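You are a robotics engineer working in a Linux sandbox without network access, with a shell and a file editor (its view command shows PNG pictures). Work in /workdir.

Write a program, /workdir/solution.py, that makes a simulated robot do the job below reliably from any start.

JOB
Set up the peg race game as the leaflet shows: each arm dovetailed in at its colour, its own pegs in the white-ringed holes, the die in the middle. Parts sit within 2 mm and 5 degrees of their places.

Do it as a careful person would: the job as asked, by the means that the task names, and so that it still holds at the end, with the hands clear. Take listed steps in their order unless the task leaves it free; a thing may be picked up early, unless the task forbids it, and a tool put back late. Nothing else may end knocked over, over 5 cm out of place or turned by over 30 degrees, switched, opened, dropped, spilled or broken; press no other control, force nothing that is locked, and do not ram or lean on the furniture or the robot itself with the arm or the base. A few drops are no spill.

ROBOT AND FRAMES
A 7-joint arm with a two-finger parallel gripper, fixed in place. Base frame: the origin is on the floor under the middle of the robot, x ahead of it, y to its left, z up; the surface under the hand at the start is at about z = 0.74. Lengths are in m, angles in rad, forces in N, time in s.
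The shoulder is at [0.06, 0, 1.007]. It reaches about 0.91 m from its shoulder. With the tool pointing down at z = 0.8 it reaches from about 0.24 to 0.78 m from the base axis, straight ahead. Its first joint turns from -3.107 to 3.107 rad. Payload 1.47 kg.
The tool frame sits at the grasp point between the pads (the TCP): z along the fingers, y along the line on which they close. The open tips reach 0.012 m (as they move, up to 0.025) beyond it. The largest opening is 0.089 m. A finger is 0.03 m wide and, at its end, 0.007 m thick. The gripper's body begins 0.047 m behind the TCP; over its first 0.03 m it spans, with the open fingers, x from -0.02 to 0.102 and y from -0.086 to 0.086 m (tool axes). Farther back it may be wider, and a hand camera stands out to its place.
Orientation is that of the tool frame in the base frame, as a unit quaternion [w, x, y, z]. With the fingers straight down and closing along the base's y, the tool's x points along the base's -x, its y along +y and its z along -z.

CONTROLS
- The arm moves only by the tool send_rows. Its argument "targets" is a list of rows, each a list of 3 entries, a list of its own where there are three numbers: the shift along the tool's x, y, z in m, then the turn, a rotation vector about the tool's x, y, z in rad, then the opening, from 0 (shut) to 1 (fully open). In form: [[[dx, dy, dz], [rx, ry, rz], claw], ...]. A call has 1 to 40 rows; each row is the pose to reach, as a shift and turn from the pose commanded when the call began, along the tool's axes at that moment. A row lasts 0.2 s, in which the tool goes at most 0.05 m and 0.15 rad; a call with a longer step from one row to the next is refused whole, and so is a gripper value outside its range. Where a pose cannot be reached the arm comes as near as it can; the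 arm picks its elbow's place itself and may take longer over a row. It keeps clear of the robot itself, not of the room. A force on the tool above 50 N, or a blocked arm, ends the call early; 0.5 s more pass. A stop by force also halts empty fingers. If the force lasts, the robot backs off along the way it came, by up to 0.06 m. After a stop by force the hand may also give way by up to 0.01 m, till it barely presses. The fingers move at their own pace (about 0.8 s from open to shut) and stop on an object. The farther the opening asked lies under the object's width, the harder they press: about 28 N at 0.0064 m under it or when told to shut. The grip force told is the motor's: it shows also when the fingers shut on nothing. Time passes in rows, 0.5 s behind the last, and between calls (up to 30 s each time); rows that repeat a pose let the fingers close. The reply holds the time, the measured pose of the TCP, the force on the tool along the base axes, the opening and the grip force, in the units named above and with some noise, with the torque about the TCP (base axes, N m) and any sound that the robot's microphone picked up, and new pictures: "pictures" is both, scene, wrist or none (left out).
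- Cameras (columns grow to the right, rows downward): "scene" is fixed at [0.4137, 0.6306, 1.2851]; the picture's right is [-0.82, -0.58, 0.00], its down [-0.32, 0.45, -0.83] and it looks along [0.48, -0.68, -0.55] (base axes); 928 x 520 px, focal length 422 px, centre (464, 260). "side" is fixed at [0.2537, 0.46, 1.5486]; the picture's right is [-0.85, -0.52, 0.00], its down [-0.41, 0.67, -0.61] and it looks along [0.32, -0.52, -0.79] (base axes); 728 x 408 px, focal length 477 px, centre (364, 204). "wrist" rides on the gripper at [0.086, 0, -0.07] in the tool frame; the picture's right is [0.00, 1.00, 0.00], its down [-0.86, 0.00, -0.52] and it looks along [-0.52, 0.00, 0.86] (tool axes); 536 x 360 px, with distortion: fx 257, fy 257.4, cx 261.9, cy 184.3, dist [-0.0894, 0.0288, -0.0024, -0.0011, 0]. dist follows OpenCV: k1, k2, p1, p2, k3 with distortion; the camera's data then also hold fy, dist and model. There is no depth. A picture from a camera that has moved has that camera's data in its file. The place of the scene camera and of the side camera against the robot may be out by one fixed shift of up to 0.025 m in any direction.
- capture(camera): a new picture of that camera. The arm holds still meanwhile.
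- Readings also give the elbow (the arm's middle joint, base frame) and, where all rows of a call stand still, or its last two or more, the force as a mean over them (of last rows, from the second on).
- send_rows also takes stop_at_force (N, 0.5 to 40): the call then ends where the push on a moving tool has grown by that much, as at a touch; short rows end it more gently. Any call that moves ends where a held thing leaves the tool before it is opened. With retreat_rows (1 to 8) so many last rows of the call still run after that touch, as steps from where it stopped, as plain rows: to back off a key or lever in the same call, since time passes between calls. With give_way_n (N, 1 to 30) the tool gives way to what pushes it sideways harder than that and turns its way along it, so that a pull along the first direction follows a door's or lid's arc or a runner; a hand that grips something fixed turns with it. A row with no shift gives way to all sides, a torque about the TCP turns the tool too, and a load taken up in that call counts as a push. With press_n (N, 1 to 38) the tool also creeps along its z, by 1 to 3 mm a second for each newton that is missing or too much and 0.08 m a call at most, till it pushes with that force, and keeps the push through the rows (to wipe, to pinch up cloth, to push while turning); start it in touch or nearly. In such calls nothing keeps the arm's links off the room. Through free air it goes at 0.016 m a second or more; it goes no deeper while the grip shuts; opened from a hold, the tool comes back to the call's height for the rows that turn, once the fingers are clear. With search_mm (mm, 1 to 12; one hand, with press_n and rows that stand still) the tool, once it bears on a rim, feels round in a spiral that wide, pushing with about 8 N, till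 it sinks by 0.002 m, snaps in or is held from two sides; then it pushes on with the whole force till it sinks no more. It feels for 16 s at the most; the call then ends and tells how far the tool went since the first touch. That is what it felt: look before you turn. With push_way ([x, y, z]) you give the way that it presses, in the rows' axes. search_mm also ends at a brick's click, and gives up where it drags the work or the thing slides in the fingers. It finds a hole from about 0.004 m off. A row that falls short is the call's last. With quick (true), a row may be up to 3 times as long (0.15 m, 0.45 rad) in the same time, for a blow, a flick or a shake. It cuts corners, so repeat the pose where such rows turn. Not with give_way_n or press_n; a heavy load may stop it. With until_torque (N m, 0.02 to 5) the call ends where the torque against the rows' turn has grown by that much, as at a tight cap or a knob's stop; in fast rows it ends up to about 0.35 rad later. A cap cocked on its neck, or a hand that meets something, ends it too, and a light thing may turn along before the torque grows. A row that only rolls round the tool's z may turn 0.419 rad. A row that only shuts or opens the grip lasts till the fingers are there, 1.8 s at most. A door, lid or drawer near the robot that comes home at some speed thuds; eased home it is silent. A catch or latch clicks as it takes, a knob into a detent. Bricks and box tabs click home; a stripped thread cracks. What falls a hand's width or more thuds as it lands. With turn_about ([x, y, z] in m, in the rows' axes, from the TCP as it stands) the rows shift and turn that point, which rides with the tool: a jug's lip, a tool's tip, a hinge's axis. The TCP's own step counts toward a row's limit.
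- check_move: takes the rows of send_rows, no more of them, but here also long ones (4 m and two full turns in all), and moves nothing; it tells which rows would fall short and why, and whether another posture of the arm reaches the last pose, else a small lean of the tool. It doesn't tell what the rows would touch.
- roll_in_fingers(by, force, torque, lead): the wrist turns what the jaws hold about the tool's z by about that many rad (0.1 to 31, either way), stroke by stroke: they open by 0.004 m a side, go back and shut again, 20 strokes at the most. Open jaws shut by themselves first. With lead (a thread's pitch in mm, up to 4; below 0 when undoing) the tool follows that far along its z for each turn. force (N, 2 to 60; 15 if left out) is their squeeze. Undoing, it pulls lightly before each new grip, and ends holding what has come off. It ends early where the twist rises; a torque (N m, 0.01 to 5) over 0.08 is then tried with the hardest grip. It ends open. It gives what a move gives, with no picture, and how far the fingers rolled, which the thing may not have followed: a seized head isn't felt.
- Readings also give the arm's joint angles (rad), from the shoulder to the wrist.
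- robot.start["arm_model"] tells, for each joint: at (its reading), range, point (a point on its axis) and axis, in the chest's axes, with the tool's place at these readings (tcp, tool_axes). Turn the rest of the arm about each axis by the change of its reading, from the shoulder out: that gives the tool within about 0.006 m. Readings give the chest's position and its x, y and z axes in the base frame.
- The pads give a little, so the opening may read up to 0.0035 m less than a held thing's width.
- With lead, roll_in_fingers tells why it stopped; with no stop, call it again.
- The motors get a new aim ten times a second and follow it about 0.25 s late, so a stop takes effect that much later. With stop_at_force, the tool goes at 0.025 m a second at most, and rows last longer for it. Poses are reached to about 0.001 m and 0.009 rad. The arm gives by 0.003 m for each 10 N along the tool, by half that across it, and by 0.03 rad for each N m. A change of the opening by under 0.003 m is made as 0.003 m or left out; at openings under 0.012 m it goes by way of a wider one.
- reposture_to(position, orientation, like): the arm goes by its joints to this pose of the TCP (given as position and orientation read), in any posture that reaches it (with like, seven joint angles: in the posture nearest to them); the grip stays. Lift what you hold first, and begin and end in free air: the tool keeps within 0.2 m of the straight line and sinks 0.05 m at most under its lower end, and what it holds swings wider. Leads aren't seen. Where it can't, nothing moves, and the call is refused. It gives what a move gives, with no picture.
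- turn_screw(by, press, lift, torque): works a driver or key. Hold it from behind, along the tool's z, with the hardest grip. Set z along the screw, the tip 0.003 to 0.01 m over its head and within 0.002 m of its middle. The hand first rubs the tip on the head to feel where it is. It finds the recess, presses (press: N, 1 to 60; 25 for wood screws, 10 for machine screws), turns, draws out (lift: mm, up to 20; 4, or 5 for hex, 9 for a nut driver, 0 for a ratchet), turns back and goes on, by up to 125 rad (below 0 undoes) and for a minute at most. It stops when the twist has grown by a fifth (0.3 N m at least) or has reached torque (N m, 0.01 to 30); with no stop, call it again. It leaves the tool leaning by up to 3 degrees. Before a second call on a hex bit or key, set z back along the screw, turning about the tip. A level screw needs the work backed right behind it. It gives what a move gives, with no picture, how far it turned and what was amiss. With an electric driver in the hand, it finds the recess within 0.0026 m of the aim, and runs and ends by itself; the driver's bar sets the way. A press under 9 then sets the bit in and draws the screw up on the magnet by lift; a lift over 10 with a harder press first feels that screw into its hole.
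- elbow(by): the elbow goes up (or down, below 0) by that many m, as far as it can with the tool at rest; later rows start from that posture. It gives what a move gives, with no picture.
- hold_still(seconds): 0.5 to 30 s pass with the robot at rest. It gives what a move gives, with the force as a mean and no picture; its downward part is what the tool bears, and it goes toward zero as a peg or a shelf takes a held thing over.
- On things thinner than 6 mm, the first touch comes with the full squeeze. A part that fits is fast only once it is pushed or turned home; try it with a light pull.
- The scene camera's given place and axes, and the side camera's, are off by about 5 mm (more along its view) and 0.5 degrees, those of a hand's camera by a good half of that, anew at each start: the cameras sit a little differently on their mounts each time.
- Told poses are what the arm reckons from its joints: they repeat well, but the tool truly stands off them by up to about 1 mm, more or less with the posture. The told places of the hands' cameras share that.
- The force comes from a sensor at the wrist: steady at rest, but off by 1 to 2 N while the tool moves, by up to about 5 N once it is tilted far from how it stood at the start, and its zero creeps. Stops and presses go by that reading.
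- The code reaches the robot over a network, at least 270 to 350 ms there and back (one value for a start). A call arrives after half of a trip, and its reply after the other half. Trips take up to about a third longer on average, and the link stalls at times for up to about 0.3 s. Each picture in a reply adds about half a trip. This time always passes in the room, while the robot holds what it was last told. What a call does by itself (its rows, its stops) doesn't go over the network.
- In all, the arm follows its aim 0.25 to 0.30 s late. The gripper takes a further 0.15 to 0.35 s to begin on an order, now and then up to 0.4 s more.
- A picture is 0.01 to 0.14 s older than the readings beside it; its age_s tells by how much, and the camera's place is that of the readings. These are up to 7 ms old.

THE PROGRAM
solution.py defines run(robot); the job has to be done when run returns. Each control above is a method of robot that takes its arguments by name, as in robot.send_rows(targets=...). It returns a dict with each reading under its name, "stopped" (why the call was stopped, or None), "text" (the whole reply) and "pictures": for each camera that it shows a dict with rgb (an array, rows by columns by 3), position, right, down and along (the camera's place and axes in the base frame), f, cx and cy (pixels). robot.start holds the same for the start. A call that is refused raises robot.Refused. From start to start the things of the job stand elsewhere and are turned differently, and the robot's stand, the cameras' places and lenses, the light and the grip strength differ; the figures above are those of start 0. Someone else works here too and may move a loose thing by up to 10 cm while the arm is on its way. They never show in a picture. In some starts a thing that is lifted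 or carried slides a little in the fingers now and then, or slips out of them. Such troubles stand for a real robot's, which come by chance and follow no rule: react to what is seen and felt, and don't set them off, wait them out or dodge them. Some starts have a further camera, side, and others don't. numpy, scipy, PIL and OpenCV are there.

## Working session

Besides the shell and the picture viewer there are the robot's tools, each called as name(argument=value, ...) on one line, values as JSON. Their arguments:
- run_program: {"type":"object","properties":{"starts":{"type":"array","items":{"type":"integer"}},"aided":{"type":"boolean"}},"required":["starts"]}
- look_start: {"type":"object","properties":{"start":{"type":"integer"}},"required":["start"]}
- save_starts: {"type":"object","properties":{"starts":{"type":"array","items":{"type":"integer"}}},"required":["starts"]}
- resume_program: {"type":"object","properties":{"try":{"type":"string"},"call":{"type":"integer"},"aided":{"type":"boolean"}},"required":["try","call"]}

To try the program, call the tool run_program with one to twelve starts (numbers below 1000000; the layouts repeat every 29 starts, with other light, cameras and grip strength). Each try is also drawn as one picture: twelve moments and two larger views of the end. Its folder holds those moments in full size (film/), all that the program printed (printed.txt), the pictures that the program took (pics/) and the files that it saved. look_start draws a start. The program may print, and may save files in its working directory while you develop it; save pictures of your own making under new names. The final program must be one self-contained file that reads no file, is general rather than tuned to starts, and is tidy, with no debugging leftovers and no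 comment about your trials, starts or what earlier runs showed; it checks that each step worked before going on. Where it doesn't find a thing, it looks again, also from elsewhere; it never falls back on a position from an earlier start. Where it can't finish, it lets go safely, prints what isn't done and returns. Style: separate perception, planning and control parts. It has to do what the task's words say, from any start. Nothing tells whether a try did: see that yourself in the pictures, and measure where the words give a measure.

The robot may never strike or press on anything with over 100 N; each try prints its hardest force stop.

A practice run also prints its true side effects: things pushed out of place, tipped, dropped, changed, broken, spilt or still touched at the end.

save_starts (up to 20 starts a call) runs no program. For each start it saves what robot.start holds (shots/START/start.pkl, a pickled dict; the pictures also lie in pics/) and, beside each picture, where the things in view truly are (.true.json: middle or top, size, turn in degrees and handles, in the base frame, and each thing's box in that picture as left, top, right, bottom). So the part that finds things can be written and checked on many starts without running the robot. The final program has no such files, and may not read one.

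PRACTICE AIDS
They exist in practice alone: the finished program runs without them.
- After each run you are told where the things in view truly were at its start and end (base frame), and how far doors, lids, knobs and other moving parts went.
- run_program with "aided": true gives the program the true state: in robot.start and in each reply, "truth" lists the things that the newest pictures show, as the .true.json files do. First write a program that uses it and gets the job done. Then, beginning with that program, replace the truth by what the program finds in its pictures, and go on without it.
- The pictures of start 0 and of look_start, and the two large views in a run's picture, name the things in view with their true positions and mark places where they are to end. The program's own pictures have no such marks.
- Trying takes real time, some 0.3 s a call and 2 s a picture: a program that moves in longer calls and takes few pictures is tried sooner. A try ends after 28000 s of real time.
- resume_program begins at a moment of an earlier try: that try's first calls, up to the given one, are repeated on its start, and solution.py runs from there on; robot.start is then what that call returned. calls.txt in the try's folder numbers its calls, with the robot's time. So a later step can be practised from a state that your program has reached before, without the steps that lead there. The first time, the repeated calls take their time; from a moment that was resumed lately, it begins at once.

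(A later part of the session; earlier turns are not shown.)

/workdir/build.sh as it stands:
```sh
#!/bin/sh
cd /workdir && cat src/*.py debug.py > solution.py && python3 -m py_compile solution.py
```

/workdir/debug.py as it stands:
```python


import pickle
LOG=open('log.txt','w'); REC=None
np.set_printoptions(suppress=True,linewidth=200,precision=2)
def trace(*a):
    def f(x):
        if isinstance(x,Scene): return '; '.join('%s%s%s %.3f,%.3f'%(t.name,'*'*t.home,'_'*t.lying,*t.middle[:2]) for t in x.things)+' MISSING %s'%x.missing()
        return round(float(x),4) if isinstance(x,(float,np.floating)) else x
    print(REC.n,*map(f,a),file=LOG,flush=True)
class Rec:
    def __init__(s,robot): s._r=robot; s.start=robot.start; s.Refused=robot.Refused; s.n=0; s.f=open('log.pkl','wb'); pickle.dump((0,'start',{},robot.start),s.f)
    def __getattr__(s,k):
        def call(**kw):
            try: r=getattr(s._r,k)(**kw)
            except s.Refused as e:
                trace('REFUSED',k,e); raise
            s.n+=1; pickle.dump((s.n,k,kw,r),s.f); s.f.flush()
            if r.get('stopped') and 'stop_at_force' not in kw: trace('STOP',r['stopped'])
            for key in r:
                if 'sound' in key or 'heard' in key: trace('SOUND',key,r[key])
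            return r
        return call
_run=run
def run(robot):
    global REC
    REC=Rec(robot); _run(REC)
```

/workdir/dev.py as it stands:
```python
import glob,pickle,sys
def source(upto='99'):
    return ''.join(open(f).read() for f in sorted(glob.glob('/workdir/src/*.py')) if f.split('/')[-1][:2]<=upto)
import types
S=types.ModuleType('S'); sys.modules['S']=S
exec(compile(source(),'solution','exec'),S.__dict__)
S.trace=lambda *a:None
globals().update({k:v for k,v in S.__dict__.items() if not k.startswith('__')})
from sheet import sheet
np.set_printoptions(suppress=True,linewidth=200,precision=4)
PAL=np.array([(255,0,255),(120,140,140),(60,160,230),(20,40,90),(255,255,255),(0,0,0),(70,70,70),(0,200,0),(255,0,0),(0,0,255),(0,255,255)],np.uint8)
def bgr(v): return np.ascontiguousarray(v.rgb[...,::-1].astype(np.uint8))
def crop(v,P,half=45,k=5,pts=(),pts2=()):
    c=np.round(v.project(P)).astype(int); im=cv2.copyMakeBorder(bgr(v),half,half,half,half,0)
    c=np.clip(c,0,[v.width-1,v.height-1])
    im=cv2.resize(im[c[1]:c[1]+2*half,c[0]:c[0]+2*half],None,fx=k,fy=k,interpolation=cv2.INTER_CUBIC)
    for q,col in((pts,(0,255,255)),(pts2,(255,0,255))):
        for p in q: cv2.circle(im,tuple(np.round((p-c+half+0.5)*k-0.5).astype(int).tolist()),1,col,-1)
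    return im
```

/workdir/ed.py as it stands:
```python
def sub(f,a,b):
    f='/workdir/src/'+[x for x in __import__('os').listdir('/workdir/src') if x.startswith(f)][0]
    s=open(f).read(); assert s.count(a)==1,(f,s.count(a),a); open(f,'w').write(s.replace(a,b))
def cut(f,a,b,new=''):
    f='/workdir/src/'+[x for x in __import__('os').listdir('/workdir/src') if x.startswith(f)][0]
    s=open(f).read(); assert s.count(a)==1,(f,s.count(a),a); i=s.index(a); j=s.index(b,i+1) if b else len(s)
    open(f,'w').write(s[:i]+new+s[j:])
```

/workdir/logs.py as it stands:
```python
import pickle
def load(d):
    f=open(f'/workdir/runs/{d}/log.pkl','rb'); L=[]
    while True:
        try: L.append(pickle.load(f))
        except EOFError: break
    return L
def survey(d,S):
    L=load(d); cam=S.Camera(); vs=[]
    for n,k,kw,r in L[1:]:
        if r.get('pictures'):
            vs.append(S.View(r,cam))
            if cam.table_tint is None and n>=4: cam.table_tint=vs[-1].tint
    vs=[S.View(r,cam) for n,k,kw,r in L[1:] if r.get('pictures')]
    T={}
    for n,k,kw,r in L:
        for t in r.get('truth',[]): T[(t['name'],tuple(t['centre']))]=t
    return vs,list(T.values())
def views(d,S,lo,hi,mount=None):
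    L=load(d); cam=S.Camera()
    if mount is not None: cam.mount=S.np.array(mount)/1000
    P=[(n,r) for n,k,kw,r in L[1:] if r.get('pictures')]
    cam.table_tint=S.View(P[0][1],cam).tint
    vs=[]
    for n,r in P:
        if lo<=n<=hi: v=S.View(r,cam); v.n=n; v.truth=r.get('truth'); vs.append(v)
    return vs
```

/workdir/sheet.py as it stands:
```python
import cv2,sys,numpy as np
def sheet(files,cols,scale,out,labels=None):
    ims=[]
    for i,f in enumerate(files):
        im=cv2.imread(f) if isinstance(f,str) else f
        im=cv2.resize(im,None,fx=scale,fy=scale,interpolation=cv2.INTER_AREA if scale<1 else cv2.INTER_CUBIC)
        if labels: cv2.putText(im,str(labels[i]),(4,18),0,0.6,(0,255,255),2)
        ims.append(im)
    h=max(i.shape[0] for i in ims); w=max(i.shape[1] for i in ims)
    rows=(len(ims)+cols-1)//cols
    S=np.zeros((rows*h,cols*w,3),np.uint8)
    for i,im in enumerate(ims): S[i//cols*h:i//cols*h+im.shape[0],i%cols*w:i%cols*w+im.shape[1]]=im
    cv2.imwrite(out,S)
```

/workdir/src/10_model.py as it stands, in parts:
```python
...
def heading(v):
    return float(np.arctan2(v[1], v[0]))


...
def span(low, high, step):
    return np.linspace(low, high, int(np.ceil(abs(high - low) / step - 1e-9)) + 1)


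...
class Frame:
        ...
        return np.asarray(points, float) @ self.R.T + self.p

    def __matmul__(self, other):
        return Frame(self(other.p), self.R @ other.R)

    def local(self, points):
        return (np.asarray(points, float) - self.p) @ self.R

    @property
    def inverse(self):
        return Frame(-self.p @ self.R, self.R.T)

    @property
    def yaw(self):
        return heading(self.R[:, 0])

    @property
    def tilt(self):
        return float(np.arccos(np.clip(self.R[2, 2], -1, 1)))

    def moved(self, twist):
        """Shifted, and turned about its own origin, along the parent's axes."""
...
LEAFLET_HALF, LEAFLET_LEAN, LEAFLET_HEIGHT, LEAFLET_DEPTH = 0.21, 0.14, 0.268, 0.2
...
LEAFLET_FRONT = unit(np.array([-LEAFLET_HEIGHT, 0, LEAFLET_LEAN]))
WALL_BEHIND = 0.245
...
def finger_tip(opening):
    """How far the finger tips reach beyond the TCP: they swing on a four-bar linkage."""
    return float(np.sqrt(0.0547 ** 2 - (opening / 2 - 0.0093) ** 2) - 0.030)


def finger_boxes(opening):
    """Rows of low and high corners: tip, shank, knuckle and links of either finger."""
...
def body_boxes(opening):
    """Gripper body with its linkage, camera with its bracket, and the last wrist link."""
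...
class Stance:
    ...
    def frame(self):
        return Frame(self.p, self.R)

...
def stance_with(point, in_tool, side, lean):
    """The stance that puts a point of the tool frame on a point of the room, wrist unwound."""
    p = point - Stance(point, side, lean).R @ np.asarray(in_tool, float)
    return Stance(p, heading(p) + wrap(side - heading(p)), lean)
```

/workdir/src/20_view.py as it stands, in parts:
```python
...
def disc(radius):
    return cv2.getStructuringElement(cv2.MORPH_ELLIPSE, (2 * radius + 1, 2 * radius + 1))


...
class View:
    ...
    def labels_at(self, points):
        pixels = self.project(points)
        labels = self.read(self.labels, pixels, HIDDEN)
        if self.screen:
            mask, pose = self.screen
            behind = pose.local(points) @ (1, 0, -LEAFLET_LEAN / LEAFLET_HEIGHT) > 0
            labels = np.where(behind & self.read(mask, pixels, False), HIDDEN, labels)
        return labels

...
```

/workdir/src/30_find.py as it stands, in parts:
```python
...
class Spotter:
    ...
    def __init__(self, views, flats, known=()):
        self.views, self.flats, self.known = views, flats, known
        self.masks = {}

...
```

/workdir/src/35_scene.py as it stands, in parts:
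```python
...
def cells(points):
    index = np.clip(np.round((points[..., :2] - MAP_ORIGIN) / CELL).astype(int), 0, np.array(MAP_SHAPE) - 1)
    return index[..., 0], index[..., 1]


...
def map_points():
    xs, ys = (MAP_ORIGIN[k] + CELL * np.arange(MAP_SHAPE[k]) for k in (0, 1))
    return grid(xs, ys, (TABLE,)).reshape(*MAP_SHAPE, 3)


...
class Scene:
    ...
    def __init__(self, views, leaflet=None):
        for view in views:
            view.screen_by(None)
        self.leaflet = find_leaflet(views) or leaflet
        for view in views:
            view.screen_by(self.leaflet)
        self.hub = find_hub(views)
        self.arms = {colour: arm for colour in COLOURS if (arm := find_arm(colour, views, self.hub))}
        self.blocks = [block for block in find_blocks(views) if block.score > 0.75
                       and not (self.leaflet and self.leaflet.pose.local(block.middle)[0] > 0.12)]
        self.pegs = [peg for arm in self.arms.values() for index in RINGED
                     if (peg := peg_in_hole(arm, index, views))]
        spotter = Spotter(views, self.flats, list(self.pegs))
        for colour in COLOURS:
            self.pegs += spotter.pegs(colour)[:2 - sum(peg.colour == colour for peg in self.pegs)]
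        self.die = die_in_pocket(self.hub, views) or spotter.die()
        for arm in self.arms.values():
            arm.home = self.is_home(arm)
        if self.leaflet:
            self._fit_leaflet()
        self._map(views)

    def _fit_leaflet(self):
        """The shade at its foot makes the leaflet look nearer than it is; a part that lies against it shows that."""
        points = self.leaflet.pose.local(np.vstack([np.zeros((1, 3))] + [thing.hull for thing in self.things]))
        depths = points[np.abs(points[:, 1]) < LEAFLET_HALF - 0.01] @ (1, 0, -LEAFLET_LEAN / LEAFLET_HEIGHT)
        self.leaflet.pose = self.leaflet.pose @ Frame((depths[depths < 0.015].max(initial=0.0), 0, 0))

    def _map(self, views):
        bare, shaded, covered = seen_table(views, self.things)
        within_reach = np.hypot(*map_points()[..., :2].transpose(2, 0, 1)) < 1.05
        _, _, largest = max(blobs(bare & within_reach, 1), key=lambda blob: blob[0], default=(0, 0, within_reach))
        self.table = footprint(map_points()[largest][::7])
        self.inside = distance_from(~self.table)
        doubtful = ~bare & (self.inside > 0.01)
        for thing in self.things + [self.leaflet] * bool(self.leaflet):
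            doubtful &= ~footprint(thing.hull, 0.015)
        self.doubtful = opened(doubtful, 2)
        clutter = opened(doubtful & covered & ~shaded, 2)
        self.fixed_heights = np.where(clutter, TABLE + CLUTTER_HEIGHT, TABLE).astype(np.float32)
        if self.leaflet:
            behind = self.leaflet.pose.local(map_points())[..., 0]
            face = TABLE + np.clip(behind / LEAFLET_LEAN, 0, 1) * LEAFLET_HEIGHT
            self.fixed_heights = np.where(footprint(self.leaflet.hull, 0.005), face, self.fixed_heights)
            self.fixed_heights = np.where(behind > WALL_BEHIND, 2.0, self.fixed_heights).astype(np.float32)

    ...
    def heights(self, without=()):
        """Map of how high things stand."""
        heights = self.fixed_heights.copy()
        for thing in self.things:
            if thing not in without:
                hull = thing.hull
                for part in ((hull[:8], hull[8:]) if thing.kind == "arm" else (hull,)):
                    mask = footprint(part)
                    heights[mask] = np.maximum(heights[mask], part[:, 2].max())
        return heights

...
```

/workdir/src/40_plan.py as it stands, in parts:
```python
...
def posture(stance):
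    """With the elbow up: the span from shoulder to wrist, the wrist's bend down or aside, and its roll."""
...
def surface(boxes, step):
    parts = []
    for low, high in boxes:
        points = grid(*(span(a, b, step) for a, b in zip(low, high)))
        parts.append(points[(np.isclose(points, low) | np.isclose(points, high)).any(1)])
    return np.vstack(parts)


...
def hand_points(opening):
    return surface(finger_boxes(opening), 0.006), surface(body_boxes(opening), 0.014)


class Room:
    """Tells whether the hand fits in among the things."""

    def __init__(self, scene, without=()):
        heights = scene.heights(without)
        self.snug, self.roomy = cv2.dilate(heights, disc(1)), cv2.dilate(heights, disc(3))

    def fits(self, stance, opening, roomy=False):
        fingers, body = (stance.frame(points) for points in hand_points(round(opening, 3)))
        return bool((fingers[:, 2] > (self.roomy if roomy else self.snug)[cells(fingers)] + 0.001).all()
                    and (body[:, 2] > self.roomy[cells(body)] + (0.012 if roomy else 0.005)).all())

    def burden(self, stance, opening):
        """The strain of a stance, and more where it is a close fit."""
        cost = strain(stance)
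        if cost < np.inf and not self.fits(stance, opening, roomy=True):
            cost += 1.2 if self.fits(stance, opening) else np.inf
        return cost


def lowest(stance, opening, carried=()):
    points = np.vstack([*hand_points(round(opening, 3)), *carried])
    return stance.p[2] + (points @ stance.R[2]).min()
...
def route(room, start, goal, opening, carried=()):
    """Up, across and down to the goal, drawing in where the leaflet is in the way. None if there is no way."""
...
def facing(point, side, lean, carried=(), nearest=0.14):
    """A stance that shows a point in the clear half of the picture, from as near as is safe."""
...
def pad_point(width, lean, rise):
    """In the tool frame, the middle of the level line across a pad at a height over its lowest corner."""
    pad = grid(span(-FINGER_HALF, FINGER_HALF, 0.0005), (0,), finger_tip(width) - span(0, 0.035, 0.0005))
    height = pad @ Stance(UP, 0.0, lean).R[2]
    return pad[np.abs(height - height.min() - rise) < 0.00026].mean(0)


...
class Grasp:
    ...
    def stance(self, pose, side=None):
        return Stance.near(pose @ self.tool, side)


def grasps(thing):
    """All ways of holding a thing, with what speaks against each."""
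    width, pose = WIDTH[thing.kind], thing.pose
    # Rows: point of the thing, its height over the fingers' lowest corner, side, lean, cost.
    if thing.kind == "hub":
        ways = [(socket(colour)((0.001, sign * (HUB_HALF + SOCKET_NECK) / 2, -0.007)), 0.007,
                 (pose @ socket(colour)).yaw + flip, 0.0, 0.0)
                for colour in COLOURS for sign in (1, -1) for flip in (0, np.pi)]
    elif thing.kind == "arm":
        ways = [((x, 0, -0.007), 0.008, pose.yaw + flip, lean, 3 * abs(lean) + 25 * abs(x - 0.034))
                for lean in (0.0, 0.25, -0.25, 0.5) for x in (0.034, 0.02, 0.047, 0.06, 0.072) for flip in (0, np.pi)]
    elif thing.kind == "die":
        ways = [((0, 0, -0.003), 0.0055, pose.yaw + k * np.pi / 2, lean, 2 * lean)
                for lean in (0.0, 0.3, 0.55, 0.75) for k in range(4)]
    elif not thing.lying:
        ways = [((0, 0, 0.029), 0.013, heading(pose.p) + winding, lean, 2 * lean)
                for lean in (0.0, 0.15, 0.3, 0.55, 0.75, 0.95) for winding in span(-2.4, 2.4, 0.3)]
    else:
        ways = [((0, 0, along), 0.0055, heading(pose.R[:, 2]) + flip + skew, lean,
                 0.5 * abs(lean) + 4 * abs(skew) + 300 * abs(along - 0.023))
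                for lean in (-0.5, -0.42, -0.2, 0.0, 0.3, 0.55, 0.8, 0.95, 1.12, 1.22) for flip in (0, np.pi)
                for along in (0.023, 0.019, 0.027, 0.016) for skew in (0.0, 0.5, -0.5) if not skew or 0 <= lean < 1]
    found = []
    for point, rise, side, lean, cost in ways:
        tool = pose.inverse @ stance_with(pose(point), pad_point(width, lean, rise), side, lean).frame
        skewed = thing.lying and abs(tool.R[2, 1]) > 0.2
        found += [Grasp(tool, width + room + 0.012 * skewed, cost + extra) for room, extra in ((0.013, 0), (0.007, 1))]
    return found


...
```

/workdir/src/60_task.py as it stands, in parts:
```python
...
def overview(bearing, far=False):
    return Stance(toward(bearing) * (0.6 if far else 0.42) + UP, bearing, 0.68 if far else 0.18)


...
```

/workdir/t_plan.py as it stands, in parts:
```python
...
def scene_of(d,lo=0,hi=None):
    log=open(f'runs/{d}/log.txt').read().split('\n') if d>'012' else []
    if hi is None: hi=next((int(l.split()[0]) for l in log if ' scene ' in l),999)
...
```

```bash
cd /workdir && cat > t_far.py <<'E'
from t_plan import *
def dist(L,P):
    q=L.pose.local(P)
    return np.max([q@LEAFLET_FRONT,np.abs(q[:,1])-LEAFLET_HALF,q[:,2]-LEAFLET_HEIGHT,q[:,0]-LEAFLET_DEPTH],0)
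for d in sys.argv[1:]:
    sc,vs=scene_of(d)
    peg=min([p for p in sc.pegs if sc.leaflet.pose.local(p.middle)[0]>0],key=lambda p:abs(sc.leaflet.pose.local(p.middle)[1])); print(d,peg.middle, sc.leaflet.pose.local(peg.middle))
    for op in (0.022,):
      boxes=np.concatenate([finger_boxes(op),body_boxes(op)])
      pts=[surface([b],0.004) for b in boxes]
      for lean in np.arange(0.5,1.25,0.1):
        row=''
        for w in np.arange(-1.2,0.01,0.1):
            s=stance_with(peg.pose((0,0,0.029)),pad_point(0.0146,round(lean,2),0.013),heading(peg.middle)+w,lean)
            r,b,ro=posture(s)
            ds=[dist(sc.leaflet,s.frame(p)).min() for p in pts]
            row+=' %3d/%3d(%2d)%s'%(r*1000,min(ds)*1000,np.argmin(ds),' ' if b>0.1 else 'b')
        print('%.1f'%lean,row)
E
python3 t_far.py 015_start59 015_start60; python3 -c "
from dev import *
for l in (0,0.3,0.55,0.75,0.95,1.1): print(l,pad_point(0.0146,l,0.013),pad_point(0.0146,l,0.008),finger_tip(0.0146))"
```

```text
015_start59 [0.8579 0.2284 0.766 ] [0.0987 0.2515 0.026 ]
0.5  720/-24( 9)  708/-23(10)  697/-21(10)  687/-19(10)  677/-16(10)  669/-12(10)  661/-12( 8)  655/-17( 8)  649/-22( 8)  645/-26( 8)  642/-28( 8)  640/-30( 8)  639/-33( 8) 
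0.6  716/-17( 9)  703/-16( 9)  690/-15( 9)  678/-13( 9)  667/-11( 9)  657/ -8( 9)  649/ -9( 8)  642/-13( 8)  636/-19( 8)  631/-24( 8)  627/-28( 8)  625/-30( 8)  624/-33( 8) 
0.7  714/ -9( 9)  699/ -9( 9)  684/ -8( 9)  671/ -7( 9)  658/ -5( 9)  647/ -3( 9)  639/ -6( 8)  631/-11( 8)  625/-15( 8)  620/-20( 8)  615/-26( 8)  612/-30( 8)  611/-33( 8) 
0.8  712/  0( 9)  695/  0( 9)  679/  0( 9)  664/  0( 9)  651/  0( 9)  640/  1( 8)  630/ -2( 8)  622/ -6( 8)  615/-11( 8)  609/-16( 8)  604/-22( 8)  602/-28( 8)b 604/-33( 8)b
0.9  712/  8( 9)  694/  7( 9)  677/  6( 9)  661/  5( 9)  646/  5( 9)  635/  2( 8)  625/ -1( 8)  617/ -5( 8)  609/-10( 8)  602/-15( 8)b 599/-20( 8)b 597/-27( 8)b 596/-33( 8)b
1.0  713/ 13( 0)  694/ 12( 0)  675/ 13( 0)  658/ 12( 8)  642/  8( 8)  631/  4( 8)  622/  0( 8)  613/ -4( 8)  606/ -8( 8)b 600/-13( 8)b 596/-18( 8)b 595/-25( 8)b 595/-31( 8)b
1.1  715/ 12( 0)  695/ 12( 0)  675/ 12( 0)  657/ 13( 0)  641/  9( 8)  630/  5( 8)  620/  0( 8)  613/ -3( 8)  608/ -7( 8)b 605/-12( 8)b 605/-18( 8)b 607/-24( 8)b 601/-31( 8)b
1.2  719/ 11( 0)  697/ 11( 0)  677/ 11( 0)  659/ 12( 0)  642/  8( 8)  630/  2( 8)  621/ -2( 8)  614/ -7( 8)b 611/-12( 8)b 611/-17( 8)b 614/-23( 8)b 621/-29( 8)b 626/-36( 8)b
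015_start60 [0.8592 0.1262 0.766 ] [0.0656 0.2543 0.026 ]
0.5  698/-13( 9)  687/-13( 9)  676/-15( 9)  665/-16( 9)  656/-16( 9)  647/-13(10)  640/ -9(10)  634/ -5(10)  629/  0(10)  624/  0( 3)  621/ -2( 3)  619/ -5( 8)  618/-11( 8) 
0.6  695/ -5( 9)  681/ -5( 9)  669/ -7( 9)  657/ -9( 9)  646/-10( 9)  637/ -8( 9)  629/ -5( 9)  622/ -2( 9)  616/  1( 3)  611/  0( 3)  607/ -1( 3)  604/ -3( 3)  603/ -7( 8) 
0.7  692/  2( 9)  677/  2( 9)  663/  0( 9)  649/  0( 9)  638/ -2( 9)  628/ -2( 9)  620/  0( 9)  612/  1( 9)  605/  3( 3)  600/  0( 3)  595/ -1( 3)  592/ -3( 3)  590/ -5( 3) 
0.8  691/ 11( 9)  674/  9( 9)  658/  9( 9)  643/  8( 9)  632/  5( 9)  621/  3( 9)  612/  4( 9)  604/  5( 9)  596/  6( 3)  589/  2( 3)  583/ -1( 3)b 581/ -3( 3)b 580/ -5( 3)b
0.9  691/ 16( 0)  672/ 16( 0)  655/ 15( 9)  640/ 14( 9)  628/ 12( 9)  617/ 11( 9)  608/  8( 9)  599/  9( 9)  592/  7( 3)  584/  3( 3)b 578/  0( 3)b 577/ -3( 3)b 576/ -6( 3)b
1.0  692/ 16( 0)  672/ 15( 0)  654/ 15( 0)  638/ 15( 0)  625/ 16( 0)  614/ 17( 0)  605/ 15( 3)  597/ 12( 3)  591/  8( 3)b 586/  5( 3)b 582/  1( 3)b 577/ -2( 3)b 574/ -6( 3)b
1.1  694/ 15( 0)  673/ 15( 0)  654/ 15( 0)  637/ 15( 0)  624/ 16( 0)  613/ 17( 0)  603/ 15( 3)  597/ 12( 3)b 593/  9( 3)b 593/  5( 3)b 597/  1( 3)b 607/ -2( 3)b 618/ -6( 3)b
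1.2  697/ 14( 0)  676/ 13( 0)  656/ 13( 0)  639/ 14( 0)  625/ 14( 0)  614/ 15( 0)  604/ 15( 3)b 598/ 11( 3)b 595/  7( 3)b 595/  3( 3)b 599/  0( 3)b 603/ -4( 3)b 606/ -8( 3)b
0 [0.     0.     0.0117] [0.     0.     0.0167] 0.02466342470061677
0.3 [0.0002 0.     0.0157] [-0.0013  0.      0.0205] 0.02466342470061677
0.55 [-0.0026  0.      0.017 ] [-0.0072  0.      0.02  ] 0.02466342470061677
0.75 [-0.0057  0.      0.0155] [-0.0088  0.      0.0195] 0.02466342470061677
0.95 [-0.007   0.      0.0135] [-0.0102  0.      0.0176] 0.02466342470061677
1.1 [-0.0075  0.      0.0108] [-0.0104  0.      0.0161] 0.02466342470061677
```

```bash
cd /workdir && head -c 3000 tab.txt; echo; cat tab.py; ls shots
```

```text
== 0 [0.4179, -0.2957, 1.0564] ['scene', 'wrist', 'side'] [-0.0, -0.0, 1.0068] [-0.71, -0.052, 0.019, 1.843, 0.002, 1.351, 2.45]
    game arm [0.415, 0.087, 0.749] [0.052, 0.104, 0.018] -76.0  r=0.42 
    game arm [0.525, -0.364, 0.749] [0.052, 0.104, 0.018] 123.0  r=0.64 
    game arm [0.528, -0.178, 0.749] [0.052, 0.104, 0.018] -43.0  r=0.56 
    game arm [0.433, 0.221, 0.749] [0.052, 0.104, 0.018] -112.0  r=0.49 
    game die [0.642, -0.455, 0.749] [0.019, 0.019, 0.019] 57.0  r=0.79 
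    game hub [0.527, -0.041, 0.749] [0.09, 0.09, 0.018] -29.0  r=0.53 
    game peg [0.543, 0.271, 0.759] [0.015, 0.015, 0.038] 71.0  r=0.61 
    game peg [0.626, 0.319, 0.759] [0.015, 0.015, 0.038] 120.0  r=0.70 
    game peg [0.65, 0.116, 0.764] [0.015, 0.015, 0.038] -112.0  r=0.66 
    game peg [0.774, 0.203, 0.759] [0.015, 0.015, 0.038] -136.0  r=0.80 
    game peg [0.657, -0.212, 0.759] [0.015, 0.015, 0.038] -166.0  r=0.69 
    game peg [0.631, -0.107, 0.759] [0.015, 0.015, 0.038] 139.0  r=0.64 
    game peg [0.632, -0.344, 0.764] [0.015, 0.015, 0.038] -94.0  r=0.72 
    game peg [0.629, -0.38, 0.764] [0.015, 0.015, 0.038] -94.0  r=0.73 
    peg block [0.633, -0.326, 0.749] [0.15, 0.045, 0.018] -94.0  r=0.71 
== 1 [0.3638, 0.1464, 0.9929] ['scene', 'wrist', 'side'] [-0.0, -0.0, 1.007] [1.107, -0.564, -0.55, 2.403, -0.3, 1.246, -2.414]
    game arm [0.415, 0.184, 0.749]  -93.0  r=0.45 
    game arm [0.502, -0.239, 0.749]  165.0  r=0.56 
    game arm [0.596, 0.013, 0.749]  68.0  r=0.60 
    game arm [0.508, 0.446, 0.749]  -179.0  r=0.68 
    game die [0.591, -0.368, 0.749] [0.019, 0.019, 0.019] -134.0  r=0.70 
    game hub [0.558, 0.155, 0.749]  -107.0  r=0.58 
    game peg [0.632, 0.507, 0.759]  -83.0  r=0.81 
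    game peg [0.617, 0.466, 0.759]  -41.0  r=0.77 
    game peg [0.668, 0.236, 0.759]  149.0  r=0.71 
    game peg [0.86, 0.228, 0.759]  133.0  r=0.89 
    game peg [0.567, -0.183, 0.759]  16.0  r=0.60 
    game peg [0.564, -0.132, 0.747]  89.0 93 r=0.58 
    game peg [0.73, -0.095, 0.759]  -21.0  r=0.74 
    game peg [0.564, -0.239, 0.759]  -5.0  r=0.61 
    peg block [0.645, 0.36, 0.749]  -90.0  r=0.74 
== 2 [0.3016, -0.3558, 0.9905] ['scene', 'wrist', 'side'] [-0.0, 0.0002, 1.007] [-0.939, -0.147, -0.033, 2.133, -0.007, 1.155, 2.171]
    game arm [0.507, 0.14, 0.749]  -118.0  r=0.53 
    game arm [0.436, -0.4, 0.749]  94.0  r=0.59 
    game arm [0.45, -0.236, 0.749]  72.0  r=0.51 
    game arm [0.651, 0.315, 0.749]  121.0  r=0.72 
    game die [0.51, -0.538, 0.749] [0.019, 0.019, 0.019] -4.0  r=0.74 
    game hub [0.557, -0.028, 0.749]  -145.0  r=0.56 
    game peg [0.871, 0.177, 0.759]  40.0  r=0.89 
    game peg [0.86, 0.126, 0.759]  68.0  r=0.87 
    game peg [0.694, 0.146, 0.764]  -92.0  r=0.71 
    game peg [0.677, 0.04, 0.759]  -109.0  r=0.68 
    game peg [0.653, -0.355, 0.759]  108.0  r=0.74 
    game peg [0.708, -0.26, 0.764]  -91.0  r=0.75 
    game peg [0.695, -0.401, 0.759]  90.0  r=0.80 
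    game peg [0.653, -0.287, 0.759]  -174.0  r=0.71
import json,glob,pickle,sys,os
import numpy as np
def things(s):
    out={}
    for f in glob.glob(f'shots/{s}/pics/*.true.json'):
        for t in json.load(open(f))['things']:
            out[(t['name'],tuple(t['centre']))]=t
    return list(out.values())
if __name__=='__main__':
  for s in sorted(int(x) for x in os.listdir('shots')):
    st=pickle.load(open(f'shots/{s}/start.pkl','rb'))
    print('==',s,st['position'],list(st['pictures']),st['chest position'],st['joint angles'])
    for t in sorted(things(s),key=lambda t:t['name']):
        print('   ',t['name'],t['centre'],t['size'] if t['name'] not in('game peg','game arm','game hub','peg block') or s==0 else '',t['yaw'],t['tilt'] or '', 'r=%.2f'%np.hypot(*t['centre'][:2]), {k:v for k,v in t.items() if k not in('name','centre','size','yaw','tilt','foot_top_z','box')} or '')
0
1
10
11
12
13
14
15
16
17
18
19
2
20
21
22
23
24
25
26
27
28
29
3
30
31
32
33
34
35
36
37
38
39
4
5
6
7
8
9
```

```bash
cd /workdir && python3 - <<'E'
from ed import *
cut('35','        if self.leaflet:\n            self._fit_leaflet()','        self._map(views)')
cut('35','    def _fit_leaflet(self):','    def _map(')
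sub('35','''        for thing in self.things + [self.leaflet] * bool(self.leaflet):
''','''        for thing in self.obstacles:
''')
cut('35','''        if self.leaflet:
            behind = ''','''
    @property
    def flats''','''        if self.leaflet:
            self.fixed_heights[self.leaflet.pose.local(map_points())[..., 0] > WALL_BEHIND] = np.inf
''')
sub('35','''    @property
    def bearing(self):''','''    @property
    def obstacles(self):
        return self.things + [self.leaflet] * bool(self.leaflet)

    @property
    def bearing(self):''')
sub('35','''        for thing in self.things:
            if thing not in without:''','''        for thing in self.obstacles:
            if thing not in without:''')
sub('35','= np.inf\n','= 2.0\n')
sub('20','''            behind = pose.local(points) @ (1, 0, -LEAFLET_LEAN / LEAFLET_HEIGHT) > 0
''','''            behind = pose.local(points) @ LEAFLET_FRONT < 0
''')
cut('40','    def __init__(self, scene, without=()):','    def burden(','''    def __init__(self, scene, without=()):
        self.leaflet = scene.leaflet
        heights = scene.heights([*without, scene.leaflet])
        self.snug, self.roomy = cv2.dilate(heights, disc(1)), cv2.dilate(heights, disc(3))

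    def from_leaflet(self, points):
        if self.leaflet is None:
            return np.inf
        q = self.leaflet.pose.local(points)
        return np.max([q @ LEAFLET_FRONT, np.abs(q[:, 1]) - LEAFLET_HALF, q[:, 2] - LEAFLET_HEIGHT], 0).min()

    def fits(self, stance, opening, roomy=False):
        fingers, body = (stance.frame(points) for points in hand_points(round(opening, 3)))
        return bool((fingers[:, 2] > (self.roomy if roomy else self.snug)[cells(fingers)] + 0.001).all()
                    and (body[:, 2] > self.roomy[cells(body)] + (0.012 if roomy else 0.005)).all()
                    and self.from_leaflet(fingers) > (0.01 if roomy else 0.004)
                    and self.from_leaflet(body) > (0.018 if roomy else 0.006))

''')
sub('40','surface(body_boxes(opening), 0.014)','surface(body_boxes(opening), 0.01)')
sub('40','''                for lean in (0.0, 0.15, 0.3, 0.55, 0.75, 0.95) for winding in span(-2.4, 2.4, 0.3)]''','''                for lean in (0.0, 0.15, 0.3, 0.55, 0.75, 0.95, 1.07)
                for winding in span(-2.4, 2.4, 0.3 if lean < 0.9 else 0.06)]''')
E
cat > t_far.py <<'E'
from t_plan import *
for d in sys.argv[1:]:
    sc,vs=scene_of(d)
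    peg=min([p for p in sc.pegs if sc.leaflet.pose.local(p.middle)[0]>0],key=lambda p:abs(sc.leaflet.pose.local(p.middle)[1])); print(d,peg.middle, sc.leaflet.pose.local(peg.middle))
    room=Room(sc,without=[peg])
    for g in grasps(peg):
        s=g.stance(peg.pose); c=room.burden(s,g.opening)
        if c<np.inf:
            f=facing(peg.middle,s.side,min(s.lean,0.6))
            print('w %.2f l %.2f op %.3f cost %.2f reach %.3f'%(s.winding,s.lean,g.opening,c+g.cost,posture(s)[0]),'clear %.4f'%room.from_leaflet(s.frame(hand_points(0.022)[1])),'facing reach %.3f'%posture(f)[0],room.fits(f,g.opening),bool(route(room,overview(0),f,g.opening)),bool(route(room,f,s,g.opening)))
E
python3 t_far.py 015_start59 015_start60; python3 t_plan.py 015_start59
```

```text
015_start59 [0.8579 0.2284 0.766 ] [0.0987 0.2515 0.026 ]
w -0.79 l 0.95 op 0.028 cost 5.06 reach 0.642 clear 0.0084 facing reach 0.614 True True True
w -0.79 l 0.95 op 0.022 cost 6.06 reach 0.642 clear 0.0084 facing reach 0.614 True True True
w -0.78 l 1.07 op 0.028 cost 5.25 reach 0.639 clear 0.0097 facing reach 0.614 True True True
w -0.78 l 1.07 op 0.022 cost 6.25 reach 0.639 clear 0.0097 facing reach 0.614 True True True
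w -0.72 l 1.07 op 0.022 cost 6.10 reach 0.633 clear 0.0068 facing reach 0.604 True True True
015_start60 [0.8592 0.1262 0.766 ] [0.0656 0.2543 0.026 ]
w -0.91 l 0.95 op 0.028 cost 3.81 reach 0.639 clear 0.0201 facing reach 0.617 True True True
w -0.91 l 0.95 op 0.022 cost 4.81 reach 0.639 clear 0.0201 facing reach 0.617 True True True
w -0.85 l 0.95 op 0.028 cost 3.62 reach 0.632 clear 0.0199 facing reach 0.605 True True True
w -0.85 l 0.95 op 0.022 cost 4.62 reach 0.632 clear 0.0199 facing reach 0.605 True True True
w -0.79 l 0.95 op 0.028 cost 3.44 reach 0.624 clear 0.0186 facing reach 0.594 True True True
w -0.79 l 0.95 op 0.022 cost 4.44 reach 0.624 clear 0.0186 facing reach 0.594 True True True
w -0.73 l 0.95 op 0.028 cost 4.48 reach 0.618 clear 0.0169 facing reach 0.583 True True True
w -0.73 l 0.95 op 0.022 cost 5.48 reach 0.618 clear 0.0169 facing reach 0.583 True True True
w -0.66 l 0.95 op 0.028 cost 4.33 reach 0.612 clear 0.0151 facing reach 0.573 True True True
w -0.66 l 0.95 op 0.022 cost 5.33 reach 0.612 clear 0.0151 facing reach 0.573 True True True
w -0.60 l 0.95 op 0.028 cost 4.45 reach 0.606 clear 0.0134 facing reach 0.564 True True True
w -0.60 l 0.95 op 0.022 cost 5.45 reach 0.606 clear 0.0134 facing reach 0.564 True True True
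w -0.54 l 0.95 op 0.028 cost 4.68 reach 0.601 clear 0.0116 facing reach 0.555 True True True
w -0.54 l 0.95 op 0.022 cost 5.68 reach 0.601 clear 0.0116 facing reach 0.555 True True True
w -0.48 l 0.95 op 0.028 cost 4.91 reach 0.597 clear 0.0113 facing reach 0.547 True True True
w -0.48 l 0.95 op 0.022 cost 5.91 reach 0.597 clear 0.0113 facing reach 0.547 True True True
w -0.91 l 1.07 op 0.022 cost 6.23 reach 0.638 clear 0.0283 facing reach 0.617 True True True
w -0.85 l 1.07 op 0.022 cost 6.03 reach 0.630 clear 0.0274 facing reach 0.605 True True True
w -0.79 l 1.07 op 0.028 cost 4.85 reach 0.622 clear 0.0264 facing reach 0.594 True True True
w -0.79 l 1.07 op 0.022 cost 4.65 reach 0.622 clear 0.0264 facing reach 0.594 True True True
w -0.72 l 1.07 op 0.028 cost 3.58 reach 0.616 clear 0.0253 facing reach 0.583 True True True
w -0.72 l 1.07 op 0.022 cost 4.58 reach 0.616 clear 0.0253 facing reach 0.583 True True True
w -0.66 l 1.07 op 0.028 cost 3.85 reach 0.609 clear 0.0241 facing reach 0.573 True True True
w -0.66 l 1.07 op 0.022 cost 4.85 reach 0.609 clear 0.0241 facing reach 0.573 True True True
w -0.60 l 1.07 op 0.028 cost 4.14 reach 0.604 clear 0.0227 facing reach 0.564 True True True
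w -0.60 l 1.07 op 0.022 cost 5.14 reach 0.604 clear 0.0227 facing reach 0.564 True True True
w -0.54 l 1.07 op 0.028 cost 4.46 reach 0.600 clear 0.0215 facing reach 0.555 True True True
w -0.54 l 1.07 op 0.022 cost 5.46 reach 0.600 clear 0.0215 facing reach 0.555 True True True
015_start59 [0.42   0.0009 0.758 ] [ 0.7672 -0.0261  0.74  ] 0.03145324725064284
   green peg  r 0.81 n=40 take w 0.3 l 0.55 put w 0.9 l 0.55 r 0.51 open 0.028 0.2s
   blue peg  r 0.89 n=10 take w -0.8 l 0.95 put w -1.4 l 0.95 r 0.52 open 0.028 0.1s
   blue peg NONE True 0.1s
   blue peg _ r 0.57 n=40 take w 0.3 l -0.00 put w -1.3 l -0.00 r 0.50 open 0.028 0.2s
   blue peg _ r 0.50 n=16 take w -1.4 l 1.12 put w -0.1 l -0.50 r 0.52 open 0.028 0.5s
```

```bash
cd /workdir && ./build.sh
```

```text
(no output)
```

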